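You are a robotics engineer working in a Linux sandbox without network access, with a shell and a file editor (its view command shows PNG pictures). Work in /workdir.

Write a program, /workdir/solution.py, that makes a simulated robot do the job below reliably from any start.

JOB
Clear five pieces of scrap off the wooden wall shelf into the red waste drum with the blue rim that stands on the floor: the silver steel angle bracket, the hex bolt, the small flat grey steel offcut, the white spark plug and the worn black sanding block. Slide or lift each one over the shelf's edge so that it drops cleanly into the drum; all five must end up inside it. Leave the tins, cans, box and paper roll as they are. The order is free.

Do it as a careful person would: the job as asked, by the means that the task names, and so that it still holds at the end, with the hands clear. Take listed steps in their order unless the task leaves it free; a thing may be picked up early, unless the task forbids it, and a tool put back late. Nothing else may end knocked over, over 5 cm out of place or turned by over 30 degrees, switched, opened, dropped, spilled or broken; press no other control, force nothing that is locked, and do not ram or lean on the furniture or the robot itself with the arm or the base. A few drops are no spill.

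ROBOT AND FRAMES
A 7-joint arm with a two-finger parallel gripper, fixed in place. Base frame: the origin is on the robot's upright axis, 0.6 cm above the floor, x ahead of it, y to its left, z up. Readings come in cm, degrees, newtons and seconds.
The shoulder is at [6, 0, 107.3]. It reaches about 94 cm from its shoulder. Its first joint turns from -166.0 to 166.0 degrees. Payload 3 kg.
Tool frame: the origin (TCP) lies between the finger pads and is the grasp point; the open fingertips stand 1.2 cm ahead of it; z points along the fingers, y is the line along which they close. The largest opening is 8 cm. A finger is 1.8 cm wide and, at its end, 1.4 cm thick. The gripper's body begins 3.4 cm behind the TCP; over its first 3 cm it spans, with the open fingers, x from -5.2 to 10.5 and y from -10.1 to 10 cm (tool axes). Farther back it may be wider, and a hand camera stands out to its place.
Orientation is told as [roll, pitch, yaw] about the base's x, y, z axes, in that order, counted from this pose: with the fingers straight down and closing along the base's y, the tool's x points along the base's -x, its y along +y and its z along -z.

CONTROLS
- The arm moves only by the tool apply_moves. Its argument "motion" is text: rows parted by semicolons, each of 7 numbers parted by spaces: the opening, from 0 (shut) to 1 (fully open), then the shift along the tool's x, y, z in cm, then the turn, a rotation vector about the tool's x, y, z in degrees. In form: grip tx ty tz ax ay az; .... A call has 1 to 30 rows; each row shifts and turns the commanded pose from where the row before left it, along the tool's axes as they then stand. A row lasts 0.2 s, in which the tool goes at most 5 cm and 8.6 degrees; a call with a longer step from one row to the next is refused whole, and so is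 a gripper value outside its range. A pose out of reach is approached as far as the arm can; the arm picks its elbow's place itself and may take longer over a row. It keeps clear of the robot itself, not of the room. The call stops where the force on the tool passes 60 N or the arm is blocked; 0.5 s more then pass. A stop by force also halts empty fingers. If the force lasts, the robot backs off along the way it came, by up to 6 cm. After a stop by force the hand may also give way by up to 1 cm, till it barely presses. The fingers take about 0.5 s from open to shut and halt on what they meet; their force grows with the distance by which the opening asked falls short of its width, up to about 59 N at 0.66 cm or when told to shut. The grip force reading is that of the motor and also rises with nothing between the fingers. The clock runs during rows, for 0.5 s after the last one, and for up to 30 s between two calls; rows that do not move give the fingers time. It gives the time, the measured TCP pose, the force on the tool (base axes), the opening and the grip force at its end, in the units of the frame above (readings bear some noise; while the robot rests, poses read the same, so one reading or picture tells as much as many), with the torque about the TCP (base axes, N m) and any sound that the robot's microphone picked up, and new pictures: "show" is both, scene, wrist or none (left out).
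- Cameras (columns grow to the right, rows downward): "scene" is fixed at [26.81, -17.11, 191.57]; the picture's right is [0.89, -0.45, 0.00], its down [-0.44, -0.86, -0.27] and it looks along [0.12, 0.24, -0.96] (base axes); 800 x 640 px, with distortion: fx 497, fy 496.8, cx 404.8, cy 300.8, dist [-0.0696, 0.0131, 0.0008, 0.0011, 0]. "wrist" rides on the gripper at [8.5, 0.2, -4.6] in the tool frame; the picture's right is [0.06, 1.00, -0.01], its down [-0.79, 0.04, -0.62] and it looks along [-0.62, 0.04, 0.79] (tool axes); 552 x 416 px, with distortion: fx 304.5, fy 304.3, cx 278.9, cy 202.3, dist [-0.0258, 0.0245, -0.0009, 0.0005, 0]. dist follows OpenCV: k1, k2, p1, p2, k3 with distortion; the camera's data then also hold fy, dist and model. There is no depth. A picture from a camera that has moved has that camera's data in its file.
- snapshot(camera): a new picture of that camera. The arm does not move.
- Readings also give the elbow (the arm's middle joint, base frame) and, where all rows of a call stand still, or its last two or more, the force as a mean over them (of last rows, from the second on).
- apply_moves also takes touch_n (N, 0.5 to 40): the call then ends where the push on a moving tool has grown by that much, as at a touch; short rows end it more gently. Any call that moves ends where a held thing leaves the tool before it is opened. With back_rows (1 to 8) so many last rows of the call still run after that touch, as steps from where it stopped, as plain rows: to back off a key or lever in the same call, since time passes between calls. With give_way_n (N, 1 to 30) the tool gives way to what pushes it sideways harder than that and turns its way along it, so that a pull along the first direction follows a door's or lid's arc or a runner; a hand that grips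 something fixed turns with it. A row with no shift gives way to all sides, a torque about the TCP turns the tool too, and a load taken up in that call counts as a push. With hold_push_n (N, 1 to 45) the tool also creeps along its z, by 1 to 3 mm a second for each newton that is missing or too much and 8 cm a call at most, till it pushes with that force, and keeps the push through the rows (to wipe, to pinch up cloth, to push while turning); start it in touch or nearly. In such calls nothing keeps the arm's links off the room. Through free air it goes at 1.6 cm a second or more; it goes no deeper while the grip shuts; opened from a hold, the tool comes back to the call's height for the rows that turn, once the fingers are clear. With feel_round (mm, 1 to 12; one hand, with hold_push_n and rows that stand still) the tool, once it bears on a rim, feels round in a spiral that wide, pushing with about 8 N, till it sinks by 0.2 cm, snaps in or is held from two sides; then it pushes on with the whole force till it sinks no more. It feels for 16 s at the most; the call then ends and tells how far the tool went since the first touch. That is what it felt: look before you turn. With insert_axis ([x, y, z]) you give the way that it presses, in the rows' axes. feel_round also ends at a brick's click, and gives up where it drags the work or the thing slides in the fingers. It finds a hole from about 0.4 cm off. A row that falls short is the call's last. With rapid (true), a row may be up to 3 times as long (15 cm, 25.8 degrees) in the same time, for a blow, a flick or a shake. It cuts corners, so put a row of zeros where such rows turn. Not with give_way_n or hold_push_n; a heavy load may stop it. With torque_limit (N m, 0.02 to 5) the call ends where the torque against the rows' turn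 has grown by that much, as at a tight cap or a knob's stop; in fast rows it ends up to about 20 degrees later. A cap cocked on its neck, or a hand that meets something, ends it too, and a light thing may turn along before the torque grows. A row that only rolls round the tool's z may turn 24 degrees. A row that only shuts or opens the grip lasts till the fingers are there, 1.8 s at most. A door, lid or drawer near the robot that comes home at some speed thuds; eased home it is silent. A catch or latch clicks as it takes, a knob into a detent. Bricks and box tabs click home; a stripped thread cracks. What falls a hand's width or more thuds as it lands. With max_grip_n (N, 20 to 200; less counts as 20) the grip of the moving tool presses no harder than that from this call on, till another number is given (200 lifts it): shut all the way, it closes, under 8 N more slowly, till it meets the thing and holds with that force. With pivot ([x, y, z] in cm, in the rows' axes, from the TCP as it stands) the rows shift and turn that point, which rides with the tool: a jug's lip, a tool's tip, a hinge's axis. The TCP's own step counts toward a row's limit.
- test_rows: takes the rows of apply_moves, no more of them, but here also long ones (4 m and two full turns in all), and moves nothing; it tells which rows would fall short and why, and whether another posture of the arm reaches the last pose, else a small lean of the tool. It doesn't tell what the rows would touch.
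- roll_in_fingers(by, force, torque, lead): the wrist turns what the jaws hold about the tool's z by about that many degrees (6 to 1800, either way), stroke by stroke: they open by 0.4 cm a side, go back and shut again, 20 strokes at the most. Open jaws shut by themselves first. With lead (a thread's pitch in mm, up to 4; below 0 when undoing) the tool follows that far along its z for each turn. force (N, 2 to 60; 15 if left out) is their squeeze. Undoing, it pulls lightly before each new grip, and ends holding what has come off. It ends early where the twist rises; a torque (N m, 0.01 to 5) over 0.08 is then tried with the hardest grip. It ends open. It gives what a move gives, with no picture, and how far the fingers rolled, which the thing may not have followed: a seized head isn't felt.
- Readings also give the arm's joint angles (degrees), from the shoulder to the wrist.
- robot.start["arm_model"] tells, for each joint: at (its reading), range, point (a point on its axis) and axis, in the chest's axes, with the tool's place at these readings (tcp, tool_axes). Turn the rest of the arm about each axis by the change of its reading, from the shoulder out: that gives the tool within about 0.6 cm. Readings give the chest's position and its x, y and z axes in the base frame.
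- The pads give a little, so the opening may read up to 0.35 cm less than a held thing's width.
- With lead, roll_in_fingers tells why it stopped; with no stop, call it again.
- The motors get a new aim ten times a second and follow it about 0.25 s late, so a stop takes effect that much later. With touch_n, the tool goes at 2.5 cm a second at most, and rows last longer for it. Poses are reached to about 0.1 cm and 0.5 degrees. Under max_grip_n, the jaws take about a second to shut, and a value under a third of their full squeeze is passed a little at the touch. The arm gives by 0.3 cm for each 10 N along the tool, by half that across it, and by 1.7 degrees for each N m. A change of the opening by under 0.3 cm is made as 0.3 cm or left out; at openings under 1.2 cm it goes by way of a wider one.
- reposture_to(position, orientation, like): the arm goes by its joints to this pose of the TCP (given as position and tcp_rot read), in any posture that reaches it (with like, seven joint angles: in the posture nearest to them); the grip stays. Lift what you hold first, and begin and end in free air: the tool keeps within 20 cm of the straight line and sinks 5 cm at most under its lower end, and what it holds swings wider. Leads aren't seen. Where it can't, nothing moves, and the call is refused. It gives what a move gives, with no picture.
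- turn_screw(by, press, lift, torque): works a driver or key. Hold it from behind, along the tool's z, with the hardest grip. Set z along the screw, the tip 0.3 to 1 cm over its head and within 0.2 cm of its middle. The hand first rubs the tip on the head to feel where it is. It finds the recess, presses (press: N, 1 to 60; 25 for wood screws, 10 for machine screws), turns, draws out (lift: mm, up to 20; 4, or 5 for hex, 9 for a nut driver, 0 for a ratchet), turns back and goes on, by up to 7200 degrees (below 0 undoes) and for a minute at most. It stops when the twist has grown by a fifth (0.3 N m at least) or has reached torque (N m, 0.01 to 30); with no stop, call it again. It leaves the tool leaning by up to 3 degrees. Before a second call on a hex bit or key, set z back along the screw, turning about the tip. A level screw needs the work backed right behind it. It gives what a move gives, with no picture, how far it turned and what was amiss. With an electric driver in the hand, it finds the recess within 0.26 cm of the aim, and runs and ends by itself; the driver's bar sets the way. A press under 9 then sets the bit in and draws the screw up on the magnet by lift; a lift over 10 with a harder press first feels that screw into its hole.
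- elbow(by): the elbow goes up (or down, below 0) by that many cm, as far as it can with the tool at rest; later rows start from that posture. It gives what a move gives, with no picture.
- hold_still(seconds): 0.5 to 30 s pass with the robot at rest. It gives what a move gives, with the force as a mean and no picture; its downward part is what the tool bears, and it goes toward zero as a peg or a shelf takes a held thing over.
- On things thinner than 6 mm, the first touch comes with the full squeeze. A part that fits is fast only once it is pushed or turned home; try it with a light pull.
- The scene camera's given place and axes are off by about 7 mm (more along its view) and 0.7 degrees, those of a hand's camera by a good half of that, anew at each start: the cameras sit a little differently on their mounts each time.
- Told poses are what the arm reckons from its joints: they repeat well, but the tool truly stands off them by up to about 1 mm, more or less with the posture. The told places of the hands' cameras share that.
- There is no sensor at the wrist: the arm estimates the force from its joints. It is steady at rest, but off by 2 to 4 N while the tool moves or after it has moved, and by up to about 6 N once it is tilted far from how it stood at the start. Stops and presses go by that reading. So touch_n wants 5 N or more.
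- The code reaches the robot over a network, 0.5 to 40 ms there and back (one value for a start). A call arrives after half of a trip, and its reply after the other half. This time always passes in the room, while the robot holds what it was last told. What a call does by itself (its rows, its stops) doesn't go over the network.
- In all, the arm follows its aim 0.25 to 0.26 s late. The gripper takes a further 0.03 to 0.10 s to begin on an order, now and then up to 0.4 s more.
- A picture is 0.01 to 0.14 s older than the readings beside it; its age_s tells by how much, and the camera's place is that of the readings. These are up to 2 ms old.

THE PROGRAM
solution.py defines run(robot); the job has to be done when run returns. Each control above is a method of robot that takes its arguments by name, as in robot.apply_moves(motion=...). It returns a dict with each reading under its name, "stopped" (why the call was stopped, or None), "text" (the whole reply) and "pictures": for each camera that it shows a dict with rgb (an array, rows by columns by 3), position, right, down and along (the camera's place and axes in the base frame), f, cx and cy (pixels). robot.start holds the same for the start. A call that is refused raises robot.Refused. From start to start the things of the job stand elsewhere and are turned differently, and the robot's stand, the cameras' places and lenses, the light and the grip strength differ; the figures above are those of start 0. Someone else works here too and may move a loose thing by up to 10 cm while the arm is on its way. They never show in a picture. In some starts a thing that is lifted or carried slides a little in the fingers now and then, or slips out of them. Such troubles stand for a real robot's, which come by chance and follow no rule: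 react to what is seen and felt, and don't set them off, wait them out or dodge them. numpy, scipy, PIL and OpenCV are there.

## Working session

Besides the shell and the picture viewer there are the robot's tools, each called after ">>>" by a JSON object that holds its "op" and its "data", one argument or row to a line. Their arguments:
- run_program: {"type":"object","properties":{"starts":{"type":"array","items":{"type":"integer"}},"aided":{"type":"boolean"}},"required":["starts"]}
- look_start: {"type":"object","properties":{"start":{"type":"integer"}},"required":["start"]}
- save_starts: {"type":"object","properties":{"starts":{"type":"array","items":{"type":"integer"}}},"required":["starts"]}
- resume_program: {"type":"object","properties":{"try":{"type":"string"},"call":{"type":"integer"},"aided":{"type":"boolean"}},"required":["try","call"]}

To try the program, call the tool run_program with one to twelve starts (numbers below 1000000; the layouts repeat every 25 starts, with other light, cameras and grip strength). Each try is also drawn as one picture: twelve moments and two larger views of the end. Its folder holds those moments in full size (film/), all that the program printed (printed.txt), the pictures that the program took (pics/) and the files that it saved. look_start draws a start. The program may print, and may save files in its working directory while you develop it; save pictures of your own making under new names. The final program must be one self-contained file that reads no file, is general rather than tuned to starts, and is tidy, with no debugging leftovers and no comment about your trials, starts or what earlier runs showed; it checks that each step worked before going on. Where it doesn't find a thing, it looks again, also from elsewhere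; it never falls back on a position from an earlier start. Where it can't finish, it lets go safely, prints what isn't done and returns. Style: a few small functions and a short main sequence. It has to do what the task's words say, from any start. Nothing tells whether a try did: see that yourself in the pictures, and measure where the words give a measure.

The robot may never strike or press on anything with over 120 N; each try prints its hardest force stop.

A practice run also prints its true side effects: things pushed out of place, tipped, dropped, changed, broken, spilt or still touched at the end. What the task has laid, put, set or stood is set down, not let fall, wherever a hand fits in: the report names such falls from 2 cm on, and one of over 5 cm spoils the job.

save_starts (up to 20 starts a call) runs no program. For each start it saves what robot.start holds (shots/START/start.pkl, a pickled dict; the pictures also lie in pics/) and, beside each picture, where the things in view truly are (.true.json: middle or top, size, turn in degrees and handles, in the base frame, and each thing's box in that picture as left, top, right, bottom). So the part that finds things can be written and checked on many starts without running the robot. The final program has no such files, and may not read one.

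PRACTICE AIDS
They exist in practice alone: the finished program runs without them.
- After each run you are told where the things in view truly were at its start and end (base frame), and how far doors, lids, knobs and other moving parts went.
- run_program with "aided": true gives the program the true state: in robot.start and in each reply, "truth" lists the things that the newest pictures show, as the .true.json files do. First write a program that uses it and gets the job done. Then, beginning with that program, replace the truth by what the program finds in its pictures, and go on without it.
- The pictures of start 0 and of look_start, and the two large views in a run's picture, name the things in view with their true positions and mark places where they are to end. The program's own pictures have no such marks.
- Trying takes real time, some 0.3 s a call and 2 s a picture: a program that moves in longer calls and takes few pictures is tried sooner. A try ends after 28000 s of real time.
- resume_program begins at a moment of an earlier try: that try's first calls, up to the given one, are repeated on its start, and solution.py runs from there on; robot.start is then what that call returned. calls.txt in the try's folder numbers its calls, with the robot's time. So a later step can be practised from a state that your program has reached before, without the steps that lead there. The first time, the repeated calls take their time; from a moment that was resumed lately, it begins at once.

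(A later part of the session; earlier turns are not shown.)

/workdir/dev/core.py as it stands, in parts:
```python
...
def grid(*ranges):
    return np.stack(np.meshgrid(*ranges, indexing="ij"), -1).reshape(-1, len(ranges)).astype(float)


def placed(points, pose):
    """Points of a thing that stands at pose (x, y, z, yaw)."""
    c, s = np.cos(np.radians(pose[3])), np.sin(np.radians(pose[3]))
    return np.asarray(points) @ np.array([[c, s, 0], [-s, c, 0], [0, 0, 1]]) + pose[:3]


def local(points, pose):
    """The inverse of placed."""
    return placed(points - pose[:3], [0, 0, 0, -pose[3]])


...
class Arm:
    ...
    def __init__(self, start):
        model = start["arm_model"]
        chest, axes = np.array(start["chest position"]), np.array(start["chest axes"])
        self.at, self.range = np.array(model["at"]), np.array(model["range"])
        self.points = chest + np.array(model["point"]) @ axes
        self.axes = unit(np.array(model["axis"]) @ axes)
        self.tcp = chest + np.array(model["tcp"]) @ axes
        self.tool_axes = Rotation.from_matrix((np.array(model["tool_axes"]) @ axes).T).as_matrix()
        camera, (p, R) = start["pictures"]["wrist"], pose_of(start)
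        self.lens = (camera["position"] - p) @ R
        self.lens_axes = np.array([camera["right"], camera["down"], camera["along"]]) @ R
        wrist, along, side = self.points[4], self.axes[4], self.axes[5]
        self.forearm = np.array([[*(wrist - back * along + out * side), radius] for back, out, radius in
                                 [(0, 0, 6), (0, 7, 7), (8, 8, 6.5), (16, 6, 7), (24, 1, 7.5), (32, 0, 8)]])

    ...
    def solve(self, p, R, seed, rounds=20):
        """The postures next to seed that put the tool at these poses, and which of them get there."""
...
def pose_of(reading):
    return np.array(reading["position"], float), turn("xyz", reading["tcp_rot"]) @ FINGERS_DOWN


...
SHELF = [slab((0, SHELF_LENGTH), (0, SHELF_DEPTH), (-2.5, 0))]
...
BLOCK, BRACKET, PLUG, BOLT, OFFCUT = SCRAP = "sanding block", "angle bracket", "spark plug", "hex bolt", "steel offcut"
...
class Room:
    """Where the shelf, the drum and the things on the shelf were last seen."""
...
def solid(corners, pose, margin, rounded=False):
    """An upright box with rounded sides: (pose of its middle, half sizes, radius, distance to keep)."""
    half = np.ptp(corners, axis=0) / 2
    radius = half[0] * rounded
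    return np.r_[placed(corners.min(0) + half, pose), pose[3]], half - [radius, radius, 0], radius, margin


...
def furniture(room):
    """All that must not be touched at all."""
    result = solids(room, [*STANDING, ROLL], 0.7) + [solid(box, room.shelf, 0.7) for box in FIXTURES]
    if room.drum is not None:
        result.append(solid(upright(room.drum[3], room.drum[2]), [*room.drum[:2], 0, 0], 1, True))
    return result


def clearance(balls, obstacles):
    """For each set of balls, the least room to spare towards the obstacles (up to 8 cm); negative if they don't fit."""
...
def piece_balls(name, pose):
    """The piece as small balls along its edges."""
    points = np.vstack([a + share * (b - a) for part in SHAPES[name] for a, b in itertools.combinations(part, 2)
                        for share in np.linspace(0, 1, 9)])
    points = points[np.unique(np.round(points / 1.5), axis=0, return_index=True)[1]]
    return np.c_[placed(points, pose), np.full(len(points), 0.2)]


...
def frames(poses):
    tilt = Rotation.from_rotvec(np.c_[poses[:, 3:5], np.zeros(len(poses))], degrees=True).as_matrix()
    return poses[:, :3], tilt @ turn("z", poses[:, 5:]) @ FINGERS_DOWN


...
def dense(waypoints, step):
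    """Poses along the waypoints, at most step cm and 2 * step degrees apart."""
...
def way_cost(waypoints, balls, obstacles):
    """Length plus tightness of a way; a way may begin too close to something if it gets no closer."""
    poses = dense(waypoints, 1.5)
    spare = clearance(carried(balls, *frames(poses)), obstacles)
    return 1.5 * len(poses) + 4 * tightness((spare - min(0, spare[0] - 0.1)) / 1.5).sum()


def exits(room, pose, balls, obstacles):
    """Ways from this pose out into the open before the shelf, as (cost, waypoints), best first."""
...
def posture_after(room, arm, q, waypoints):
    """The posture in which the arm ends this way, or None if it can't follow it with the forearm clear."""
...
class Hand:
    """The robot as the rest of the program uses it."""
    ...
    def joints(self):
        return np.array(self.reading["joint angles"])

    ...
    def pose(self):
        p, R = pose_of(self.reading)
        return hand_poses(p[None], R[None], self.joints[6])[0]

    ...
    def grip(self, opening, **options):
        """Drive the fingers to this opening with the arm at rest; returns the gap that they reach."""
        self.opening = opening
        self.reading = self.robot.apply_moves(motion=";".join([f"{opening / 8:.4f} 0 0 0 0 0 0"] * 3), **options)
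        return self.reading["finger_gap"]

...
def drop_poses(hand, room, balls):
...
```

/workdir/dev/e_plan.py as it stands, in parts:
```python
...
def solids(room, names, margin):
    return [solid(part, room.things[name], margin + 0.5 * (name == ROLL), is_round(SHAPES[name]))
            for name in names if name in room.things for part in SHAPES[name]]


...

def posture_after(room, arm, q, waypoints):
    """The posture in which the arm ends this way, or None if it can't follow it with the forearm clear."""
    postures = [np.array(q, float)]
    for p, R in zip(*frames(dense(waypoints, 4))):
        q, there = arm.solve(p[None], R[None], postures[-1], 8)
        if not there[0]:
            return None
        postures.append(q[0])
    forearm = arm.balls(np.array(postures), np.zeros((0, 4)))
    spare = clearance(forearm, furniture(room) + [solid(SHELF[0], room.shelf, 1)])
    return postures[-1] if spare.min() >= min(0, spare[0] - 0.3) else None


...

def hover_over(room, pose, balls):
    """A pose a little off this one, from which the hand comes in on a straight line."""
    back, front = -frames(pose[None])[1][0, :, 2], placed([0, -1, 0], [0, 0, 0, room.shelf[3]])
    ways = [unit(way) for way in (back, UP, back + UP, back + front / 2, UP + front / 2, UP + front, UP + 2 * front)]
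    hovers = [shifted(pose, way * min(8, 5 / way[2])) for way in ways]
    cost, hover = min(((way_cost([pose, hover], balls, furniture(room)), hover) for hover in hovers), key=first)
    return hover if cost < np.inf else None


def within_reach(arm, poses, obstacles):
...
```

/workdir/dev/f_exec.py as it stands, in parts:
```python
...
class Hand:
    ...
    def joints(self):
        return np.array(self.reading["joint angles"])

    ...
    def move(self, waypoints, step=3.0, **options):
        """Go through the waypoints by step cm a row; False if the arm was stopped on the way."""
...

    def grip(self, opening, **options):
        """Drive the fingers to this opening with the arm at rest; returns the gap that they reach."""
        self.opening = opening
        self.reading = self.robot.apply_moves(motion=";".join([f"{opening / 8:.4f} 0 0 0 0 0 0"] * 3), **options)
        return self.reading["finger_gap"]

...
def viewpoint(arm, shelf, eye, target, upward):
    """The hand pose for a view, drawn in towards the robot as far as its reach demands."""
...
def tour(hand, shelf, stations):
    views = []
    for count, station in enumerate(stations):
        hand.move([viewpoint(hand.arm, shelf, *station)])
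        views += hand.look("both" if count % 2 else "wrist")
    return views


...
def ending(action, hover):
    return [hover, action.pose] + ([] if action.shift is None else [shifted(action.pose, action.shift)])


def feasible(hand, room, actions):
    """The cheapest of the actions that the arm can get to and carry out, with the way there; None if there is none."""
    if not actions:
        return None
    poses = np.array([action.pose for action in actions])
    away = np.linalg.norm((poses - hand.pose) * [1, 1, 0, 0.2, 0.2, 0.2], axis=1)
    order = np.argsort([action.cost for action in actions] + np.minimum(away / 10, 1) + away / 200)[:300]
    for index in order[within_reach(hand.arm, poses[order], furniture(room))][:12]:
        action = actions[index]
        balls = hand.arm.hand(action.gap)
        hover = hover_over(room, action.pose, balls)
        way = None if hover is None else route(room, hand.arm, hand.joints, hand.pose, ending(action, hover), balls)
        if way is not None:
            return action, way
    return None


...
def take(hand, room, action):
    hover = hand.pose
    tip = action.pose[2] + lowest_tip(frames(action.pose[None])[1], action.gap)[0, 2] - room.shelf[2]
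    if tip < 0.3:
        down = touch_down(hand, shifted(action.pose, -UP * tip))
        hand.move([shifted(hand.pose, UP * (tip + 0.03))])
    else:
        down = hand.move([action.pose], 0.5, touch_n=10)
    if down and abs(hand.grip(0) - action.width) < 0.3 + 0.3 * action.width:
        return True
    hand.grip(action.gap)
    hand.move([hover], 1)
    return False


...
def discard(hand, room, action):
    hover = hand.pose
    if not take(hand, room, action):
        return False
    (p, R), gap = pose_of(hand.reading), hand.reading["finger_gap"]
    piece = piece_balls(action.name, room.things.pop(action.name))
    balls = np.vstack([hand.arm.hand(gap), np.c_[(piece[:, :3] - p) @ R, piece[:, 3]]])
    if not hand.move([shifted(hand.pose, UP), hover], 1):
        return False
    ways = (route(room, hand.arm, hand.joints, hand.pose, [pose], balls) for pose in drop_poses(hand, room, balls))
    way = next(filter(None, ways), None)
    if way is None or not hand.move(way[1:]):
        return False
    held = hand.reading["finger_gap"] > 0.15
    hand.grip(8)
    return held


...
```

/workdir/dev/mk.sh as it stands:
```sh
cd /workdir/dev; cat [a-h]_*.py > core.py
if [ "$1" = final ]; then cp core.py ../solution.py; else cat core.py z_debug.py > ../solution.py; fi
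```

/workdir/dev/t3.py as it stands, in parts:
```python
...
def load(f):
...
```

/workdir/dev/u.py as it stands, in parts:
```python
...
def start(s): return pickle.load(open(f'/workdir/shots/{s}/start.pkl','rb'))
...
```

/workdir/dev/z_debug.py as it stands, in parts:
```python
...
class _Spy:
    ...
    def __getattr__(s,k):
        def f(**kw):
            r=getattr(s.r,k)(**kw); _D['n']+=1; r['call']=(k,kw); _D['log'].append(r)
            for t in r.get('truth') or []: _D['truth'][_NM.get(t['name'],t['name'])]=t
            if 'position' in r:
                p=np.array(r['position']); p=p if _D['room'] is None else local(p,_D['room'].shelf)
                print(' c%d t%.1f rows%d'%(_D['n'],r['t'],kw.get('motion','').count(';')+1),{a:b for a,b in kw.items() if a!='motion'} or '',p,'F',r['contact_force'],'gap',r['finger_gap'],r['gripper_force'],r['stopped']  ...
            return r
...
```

View /workdir/runs/010_start3/film.png

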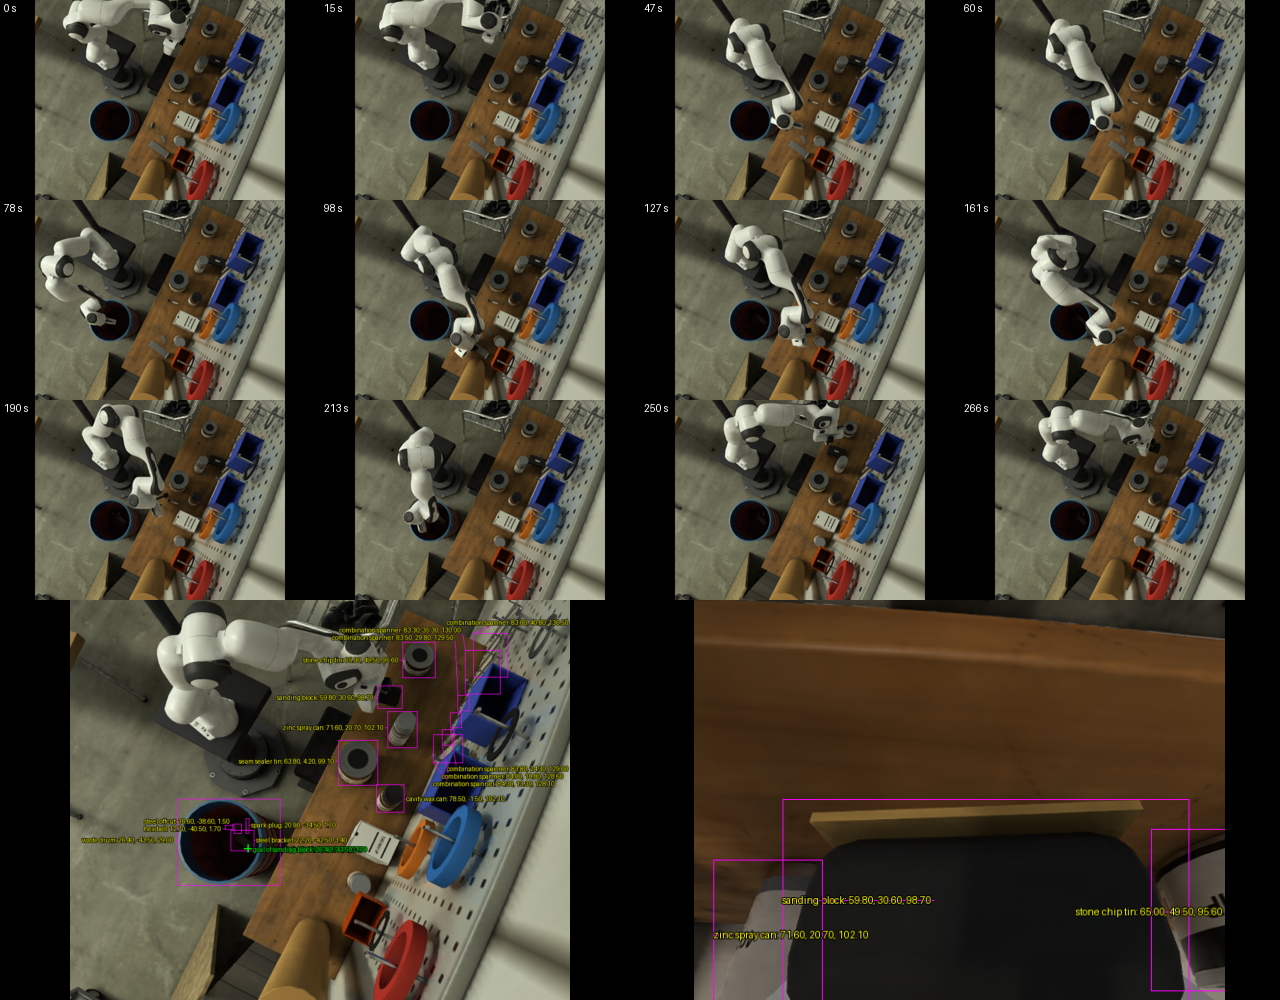

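```bash
cd /workdir/dev; cat > sheet.py <<'EOF'
import sys,glob,cv2,numpy as np
d=sys.argv[1]; F=sorted(glob.glob(f'/workdir/runs/{d}/fit_*.jpg'))
if len(sys.argv)>2: F=[f for f in F if int(f[-7:-4]) in map(int,sys.argv[2:])]
I=[]
for f in F:
    im=cv2.imread(f); cv2.putText(im,f[-7:-4],(5,20),0,.7,(0,255,255),2); I.append(im)
n=min(3,len(I))
while len(I)%n: I.append(I[0]*0)
S=np.vstack([np.hstack(I[i:i+n]) for i in range(0,len(I),n)])
if len(I)>4: S=cv2.resize(S,None,fx=.75,fy=.75,interpolation=cv2.INTER_AREA)
cv2.imwrite('/workdir/pics/sheet.png',S)
EOF
python3 sheet.py 010_start3
cat > rp.py <<'EOF'
from core import *
import pickle,time
np.set_printoptions(suppress=True,precision=2,linewidth=200)
class Fake:
    def __init__(s,st): s.start=st
def replay(d,n):
    """hand and room as they were after call n"""
    log,rooms=pickle.load(open(f'/workdir/runs/{d}/log2.pkl','rb'))
    for r in log:
        for c in (r.get('pictures') or {}).values(): c['rgb']=cv2.imdecode(c['rgb'],1)
    hand=Hand(Fake(log[0])); hand.reading=log[n]
    room=Room.__new__(Room); R=[r for k,r in rooms if k<=n]
    if R: room.__dict__.update(pickle.loads(R[-1]))
    return hand,room,log
EOF
python3 - <<'EOF'
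from rp import *
hand,room,log=replay('010_start3',91)
for n in (PLUG,): room.things.pop(n,None)
(p,R),gap=pose_of(hand.reading),hand.reading['finger_gap']
piece=piece_balls(BLOCK,room.things.pop(BLOCK)); print(len(piece))
balls=np.vstack([hand.arm.hand(gap),np.c_[(piece[:,:3]-p)@R,piece[:,3]]])
hand.reading=log[92]
D=drop_poses(hand,room,balls); print(D,hand.pose,hand.joints)
obst=furniture(room)+[solid(SHELF[0],room.shelf,1)]
for c,w in exits(room,hand.pose,balls,obst): print(c,[local(x[:3],room.shelf) for x in w])
for c,w in exits(room,D[0],balls,obst): print(c,[local(x[:3],room.shelf) for x in w])
outs, ins = (exits(room, pose, balls, obst)[:9] for pose in (hand.pose, D[0]))
ways = [(a + b + way_cost([out[-1], back[-1]], balls, obst), out + back[::-1]) for a, out in outs for b, back in ins]
for c,w in sorted(ways,key=first)[:6]: print(c,[local(x[:3],room.shelf) for x in w],posture_after(room,hand.arm,hand.joints,w))
for r in log[::4]: print(r['joint angles'])
EOF
```

```text
117
[[ 26.5  -43.3   73.16   0.     0.    16.47]
 [ 26.5  -43.3   73.16   0.     0.     1.47]
 [ 26.5  -43.3   73.16   0.     0.    31.47]
 [ 26.5  -43.3   73.16   0.     0.   -13.53]
 [ 26.5  -43.3   73.16   0.     0.    46.47]
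 [ 26.5  -43.3   73.16   0.     0.   -28.53]
 [ 26.5  -43.3   83.16   0.     0.    16.47]
 [ 26.5  -43.3   73.16   0.     0.    61.47]] [ 58.59  30.32  99.04   3.65 -18.95  10.62] [  3.9   9.9  26.6 125.6 -22.   28.9  36.6]
2.338382847551088 [array([38.09,  5.27,  6.98])]
13.012531267516952 [array([38.09,  5.27,  6.98]), array([38.09,  5.27, 14.98])]
29.796075275690928 [array([38.09,  5.27,  6.98]), array([38.09,  5.27,  6.98]), array([ 38.09, -16.  ,  18.98])]
31.42763258877737 [array([38.09,  5.27,  6.98]), array([38.09,  5.27,  6.98]), array([ 28.09, -16.  ,  18.98])]
31.42763258877737 [array([38.09,  5.27,  6.98]), array([38.09,  5.27,  6.98]), array([ 48.09, -16.  ,  18.98])]
32.94356138920056 [array([38.09,  5.27,  6.98]), array([38.09,  5.27, 12.98]), array([ 38.09, -16.  ,  12.98])]
34.35309918216259 [array([38.09,  5.27,  6.98]), array([38.09,  5.27,  6.98]), array([ 38.09, -16.  ,   6.98])]
34.430340492769965 [array([38.09,  5.27,  6.98]), array([38.09,  5.27, 12.98]), array([ 28.09, -16.  ,  12.98])]
34.725916848436135 [array([38.09,  5.27,  6.98]), array([38.09,  5.27, 12.98]), array([ 48.09, -16.  ,  12.98])]
36.08398830339621 [array([38.09,  5.27,  6.98]), array([38.09,  5.27, 12.98]), array([ 38.09, -16.  ,  24.98])]
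36.51643439763728 [array([38.09,  5.27,  6.98]), array([38.09,  5.27,  6.98]), array([ 28.09, -16.  ,   6.98])]
36.51643439763728 [array([38.09,  5.27,  6.98]), array([38.09,  5.27,  6.98]), array([ 48.09, -16.  ,   6.98])]
37.55983111363299 [array([38.09,  5.27,  6.98]), array([38.09,  5.27, 12.98]), array([ 28.09, -16.  ,  24.98])]
37.89721172627583 [array([38.09,  5.27,  6.98]), array([38.09,  5.27, 12.98]), array([ 48.09, -16.  ,  24.98])]
43.552392551183246 [array([38.09,  5.27,  6.98]), array([38.09,  5.27, 20.98]), array([ 38.09, -16.  ,  20.98])]
45.041180158566966 [array([38.09,  5.27,  6.98]), array([38.09,  5.27, 20.98]), array([ 28.09, -16.  ,  20.98])]
45.3287307250839 [array([38.09,  5.27,  6.98]), array([38.09,  5.27, 20.98]), array([ 48.09, -16.  ,  20.98])]
46.689789008169186 [array([38.09,  5.27,  6.98]), array([38.09,  5.27, 20.98]), array([ 38.09, -16.  ,  32.98])]
48.16825930064527 [array([38.09,  5.27,  6.98]), array([38.09,  5.27, 20.98]), array([ 28.09, -16.  ,  32.98])]
48.47489364607834 [array([38.09,  5.27,  6.98]), array([38.09,  5.27, 20.98]), array([ 48.09, -16.  ,  32.98])]
29.60077259859357 [array([110.3 , -29.88, -18.9 ]), array([110.3 , -29.88,   8.  ])]
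42.06425579800138 [array([110.3 , -29.88, -18.9 ]), array([110.3 , -29.88,  20.  ])]
131.13549818403993 [array([38.09,  5.27,  6.98]), array([38.09,  5.27,  6.98]), array([ 48.09, -16.  ,  18.98]), array([110.3 , -29.88,   8.  ]), array([110.3 , -29.88, -18.9 ])] None
132.8758470437727 [array([38.09,  5.27,  6.98]), array([38.09,  5.27, 12.98]), array([ 48.09, -16.  ,  12.98]), array([110.3 , -29.88,   8.  ]), array([110.3 , -29.88, -18.9 ])] None
138.85155327050933 [array([38.09,  5.27,  6.98]), array([38.09,  5.27,  6.98]), array([ 38.09, -16.  ,  18.98]), array([110.3 , -29.88,   8.  ]), array([110.3 , -29.88, -18.9 ])] None
141.99903938401897 [array([38.09,  5.27,  6.98]), array([38.09,  5.27, 12.98]), array([ 38.09, -16.  ,  12.98]), array([110.3 , -29.88,   8.  ]), array([110.3 , -29.88, -18.9 ])] None
142.04104598352177 [array([38.09,  5.27,  6.98]), array([38.09,  5.27,  6.98]), array([ 48.09, -16.  ,  18.98]), array([110.3 , -29.88,  20.  ]), array([110.3 , -29.88, -18.9 ])] [  75.33  -39.03 -148.34  132.46  -57.42   23.09  -40.32]
143.408577176981 [array([38.09,  5.27,  6.98]), array([38.09,  5.27,  6.98]), array([ 38.09, -16.  ,   6.98]), array([110.3 , -29.88,   8.  ]), array([110.3 , -29.88, -18.9 ])] None
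[20.8, -10.6, 0.9, 110.4, 0.2, 80.3, 21.7]
[26.8, -26.5, -31.6, 110.3, -6.7, 88.2, -50.5]
[41.6, 8.6, 14.3, 87.7, -17.0, 82.3, 85.8]
[95.0, -43.1, -109.2, 57.4, -22.4, 108.9, -31.5]
[21.4, 23.9, -54.0, 111.5, 23.1, 56.6, 35.3]
[15.2, 32.8, -47.8, 106.7, 29.7, 53.7, 34.0]
[19.2, 24.3, -52.6, 110.5, 23.6, 56.3, 35.7]
[14.5, 31.9, -46.9, 107.3, 29.1, 53.4, 33.6]
[74.2, -39.4, -147.3, 132.3, -58.0, 24.0, 49.8]
[12.8, 35.8, -49.3, 100.0, 35.9, 49.1, -22.2]
[-4.1, 42.2, -36.6, 90.0, 47.6, 43.7, -53.7]
[-1.4, 31.6, -39.8, 100.1, 43.1, 43.8, -55.8]
[15.4, 40.0, -52.8, 93.6, 61.8, 60.9, -89.5]
[116.0, -47.3, -130.8, 90.8, -11.7, 48.9, -52.4]
[116.3, -33.8, -139.9, 92.5, -23.7, 62.7, 22.6]
[118.0, -42.3, -139.0, 88.3, -30.2, 61.1, 27.8]
[75.8, -39.2, -148.9, 132.2, -57.4, 22.5, -10.5]
[64.3, 38.5, -87.4, 127.4, 79.9, 63.6, 75.0]
[57.4, 42.3, -77.2, 124.4, 85.5, 61.9, 73.4]
[-24.3, 39.0, -31.9, 132.6, 57.9, 23.0, 27.9]
[14.9, 38.0, 22.1, 76.1, -40.5, 67.9, 92.7]
[16.4, 22.2, 22.1, 105.6, -36.7, 65.4, 103.7]
[6.3, 9.2, 24.0, 126.5, -22.3, 27.5, 36.7]
[3.9, 9.9, 26.6, 125.6, -22.0, 28.9, 36.6]
```

View /workdir/pics/sheet.png

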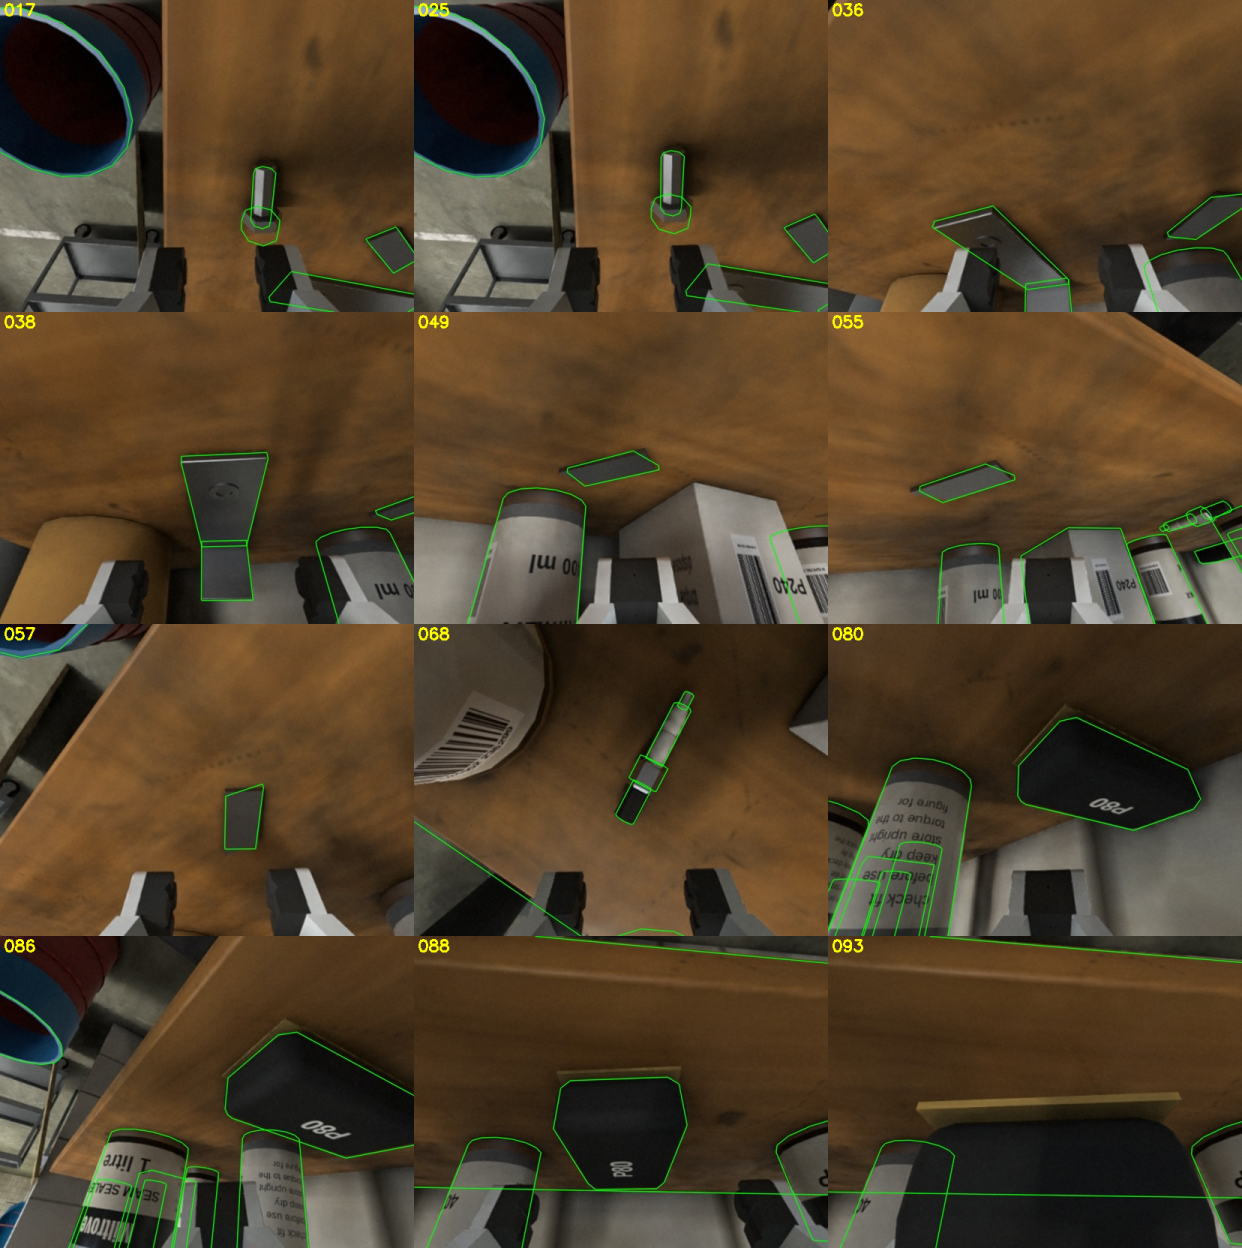

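```bash
cd /workdir/dev; python3 - <<'EOF'
from rp import *
hand,room,log=replay('010_start3',92)
arm=hand.arm; print(arm.range.T, local(np.zeros(3),room.shelf))
z=room.shelf
w=[hand.pose,np.r_[placed([48.09,-16,18.98],z),hand.pose[3:]],np.r_[placed([110.3,-29.88,8],z),0,0,16],np.r_[placed([110.3,-29.88,-18.9],z),0,0,16]]
q=hand.joints
for p,R in zip(*frames(dense(w,4))):
    q,th=arm.solve(p[None],R[None],q,8); q=q[0]
    print(local(p,z),q,th,clearance(arm.balls(q[None],np.zeros((0,4))),furniture(room)+[solid(SHELF[0],z,1)]))
EOF
```

```text
[[-164.  -99. -164.    6. -164.  -33. -209.]
 [ 164.   99.  164.  174.  164.  179.  119.]] [ 65.93 -54.54 -92.06]
[38.09  5.27  6.98] [  3.95   9.92  26.58 125.56 -22.09  28.87  36.73] [ True] [8.]
[39.52  2.23  8.69] [  2.1    2.35  28.5  131.99 -15.74  28.57  32.49] [ True] [8.]
[40.95 -0.81 10.41] [  1.8   -5.65  29.2  137.83  -7.94  29.21  27.03] [ True] [8.]
[42.38 -3.85 12.12] [  3.45 -13.75  28.13 142.98  -0.73  31.11  21.88] [ True] [8.]
[43.81 -6.89 13.84] [  6.16 -21.78  25.99 147.48   4.48  34.2   18.1 ] [ True] [8.]
[45.23 -9.92 15.55] [  8.93 -29.84  23.67 151.41   7.78  38.28  15.64] [ True] [8.]
[ 46.66 -12.96  17.27] [ 11.38 -38.05  21.49 154.73   9.67  43.27  14.12] [ True] [8.]
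[ 48.09 -16.    18.98] [ 13.44 -46.37  19.52 157.4   10.54  49.09  13.22] [ True] [8.]
[ 51.75 -16.82  18.33] [ 13.03 -50.47  15.25 160.88   9.58  51.07   8.9 ] [ True] [8.]
[ 55.41 -17.63  17.69] [ 11.78 -54.31  10.93 163.87   7.92  53.22   4.47] [ True] [8.]
[ 59.07 -18.45  17.04] [  9.7  -57.69   6.51 166.     5.67  55.42  -0.17] [False] [8.]
[ 62.73 -19.27  16.4 ] [  6.84 -60.45   2.   166.     2.92  57.58  -5.07] [False] [8.]
[ 66.39 -20.08  15.75] [  3.49 -62.27  -2.72 166.    -0.36  59.45 -10.11] [False] [8.]
[ 70.05 -20.9   15.1 ] [ -0.04 -62.83  -7.64 166.    -4.07  60.77 -15.16] [False] [8.]
[ 73.71 -21.72  14.46] [ -3.43 -62.02 -12.67 166.    -8.04  61.39 -20.11] [False] [8.]
[ 77.37 -22.53  13.81] [ -6.47 -59.93 -17.67 166.   -11.99  61.35 -24.94] [False] [8.]
[ 81.02 -23.35  13.17] [ -9.05 -56.78 -22.42 166.   -15.57  60.79 -29.68] [False] [8.]
[ 84.68 -24.16  12.52] [-11.08 -52.91 -26.88 164.77 -18.61  59.88 -34.31] [ True] [8.]
[ 88.34 -24.98  11.88] [-12.33 -48.47 -31.22 162.   -21.1   58.74 -38.75] [ True] [8.]
[ 92.   -25.8   11.23] [-12.74 -43.64 -35.55 158.74 -22.96  57.48 -43.05] [ True] [8.]
[ 95.66 -26.61  10.58] [-12.32 -38.55 -39.97 155.04 -24.06  56.16 -47.32] [ True] [8.]
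[ 99.32 -27.43   9.94] [-11.08 -33.2  -44.6  150.96 -24.24  54.83 -51.73] [ True] [8.]
[102.98 -28.25   9.29] [ -8.97 -27.52 -49.62 146.55 -23.3   53.49 -56.49] [ True] [8.]
[106.64 -29.06   8.65] [ -5.87 -21.27 -55.34 141.85 -20.82  52.13 -61.94] [ True] [8.]
[110.3  -29.88   8.  ] [ -1.46 -13.8  -62.26 136.87 -15.84  50.73 -68.83] [ True] [8.]
[110.3  -29.88   4.16] [  3.01  -6.9  -67.74 139.29  -9.3   43.66 -73.82] [ True] [8.]
[110.3  -29.88   0.31] [  6.89   5.94 -70.96 140.7    9.19  37.72 -87.26] [ True] [8.]
[110.3  -29.88  -3.53] [  0.35  16.21 -62.66 140.55  25.84  34.65 -99.05] [ True] [8.]
[110.3  -29.88  -7.37] [  -7.8    22.3   -52.8   139.63   35.45   31.41 -105.71] [ True] [8.]
[110.3  -29.88 -11.21] [ -14.49   27.87  -44.47  137.97   43.58   28.36 -111.39] [ True] [8.]
[110.3  -29.88 -15.06] [ -20.25   33.31  -37.27  135.6    50.64   25.47 -116.44] [ True] [8.]
[110.3  -29.88 -18.9 ] [ -25.28   38.76  -31.05  132.56   56.73   22.72 -120.99] [ True] [8.]
```

```bash
cd /workdir/dev; python3 - <<'EOF'
s=open('e_plan.py').read()
a=s.index("def posture_after"); b=s.index("def hover_over")
s=s[:a]+'''def arcs(room, start, end):
    """Ways round the robot from one pose to another, without their ends."""
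    bearings = np.arctan2([start[1], end[1]], [start[0], end[0]])
    shares = np.linspace(0, 1, max(3, int(np.ptp(bearings) / 0.7) + 2))[1:-1]
    angles = np.interp(shares, (0, 1), bearings)
    straight = start + shares[:, None] * (end - start)
    ways = [list(straight) if np.ptp(bearings) > 0.7 else []]
    for radius, height in grid((36, 46), (18, 36)):
        ways.append(list(np.c_[radius * np.cos(angles), radius * np.sin(angles), np.full(len(angles), room.shelf[2] + height), straight[:, 3:]]))
    return ways


def route(room, arm, start, ending, balls):
    """Waypoints from start to the first pose of ending, from where the arm can also follow the rest of it."""
    obstacles = furniture(room) + solids(room, SCRAP, 0.5) + [solid(SHELF[0], room.shelf, 1)]
    outs, ins = (exits(room, pose, balls, obstacles)[:6] for pose in (start, ending[0]))
    ways = [(a + b + way_cost([out[-1], *arc, back[-1]], balls, obstacles), out + arc + back[::-1])
            for a, out in outs for b, back in ins for arc in arcs(room, out[-1], back[-1])]
    for cost, way in sorted(ways, key=first)[:80]:
        if cost < np.inf and within_reach(arm, dense(way + ending[1:], 4)[1:], furniture(room)).all():
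            return way
    return None


'''+s[b:]
open('e_plan.py','w').write(s)
s=open('f_exec.py').read()
s=s.replace("hand.arm, hand.joints, hand.pose","hand.arm, hand.pose")
s=s.replace('''    def grip(self''','''    def travel(self, waypoints):
        for waypoint in waypoints:
            if not self.move([waypoint]):
                return False
            if abs(self.joints[2]) > 20 and waypoint[2] > 105:
                bearing = np.degrees(np.arctan2(waypoint[1], waypoint[0] - 6))
                like = self.arm.solve(*frames(self.pose[None]), [bearing, *self.joints[1:2], 0, *self.joints[3:]])[0][0]
                print("repost", self.joints, like)
                self.reading = self.robot.reposture_to(position=self.reading["position"], orientation=self.reading["tcp_rot"], like=list(like))
                print("  ->", self.joints, self.reading["text"][:0])
        return True

    def grip(self''')
s=s.replace("hand.move(way[1:])","hand.travel(way[1:])").replace("hand.move([viewpoint(","hand.travel([viewpoint(")
s=s.replace("if down and abs(hand.grip(0) - action.width) < 0.3 + 0.3 * action.width:","if down and action.width / 2 < hand.grip(0) < action.gap - 0.3:")
open('f_exec.py','w').write(s)
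s=open('z_debug.py').read()
s=s.replace("{a:b for a,b in kw.items() if a!='motion'} or ''","{a:b for a,b in kw.items() if a not in('motion','like','position','orientation')} or ('' if k=='apply_moves' else k)").replace("r['stopped'] or ''","(r['stopped'] or '').split('; the commanded')[0].replace('the force on the tool changed by as much as was asked','TOUCH')")
open('z_debug.py','w').write(s)
EOF
sh mk.sh
```

```text
(no output)
```

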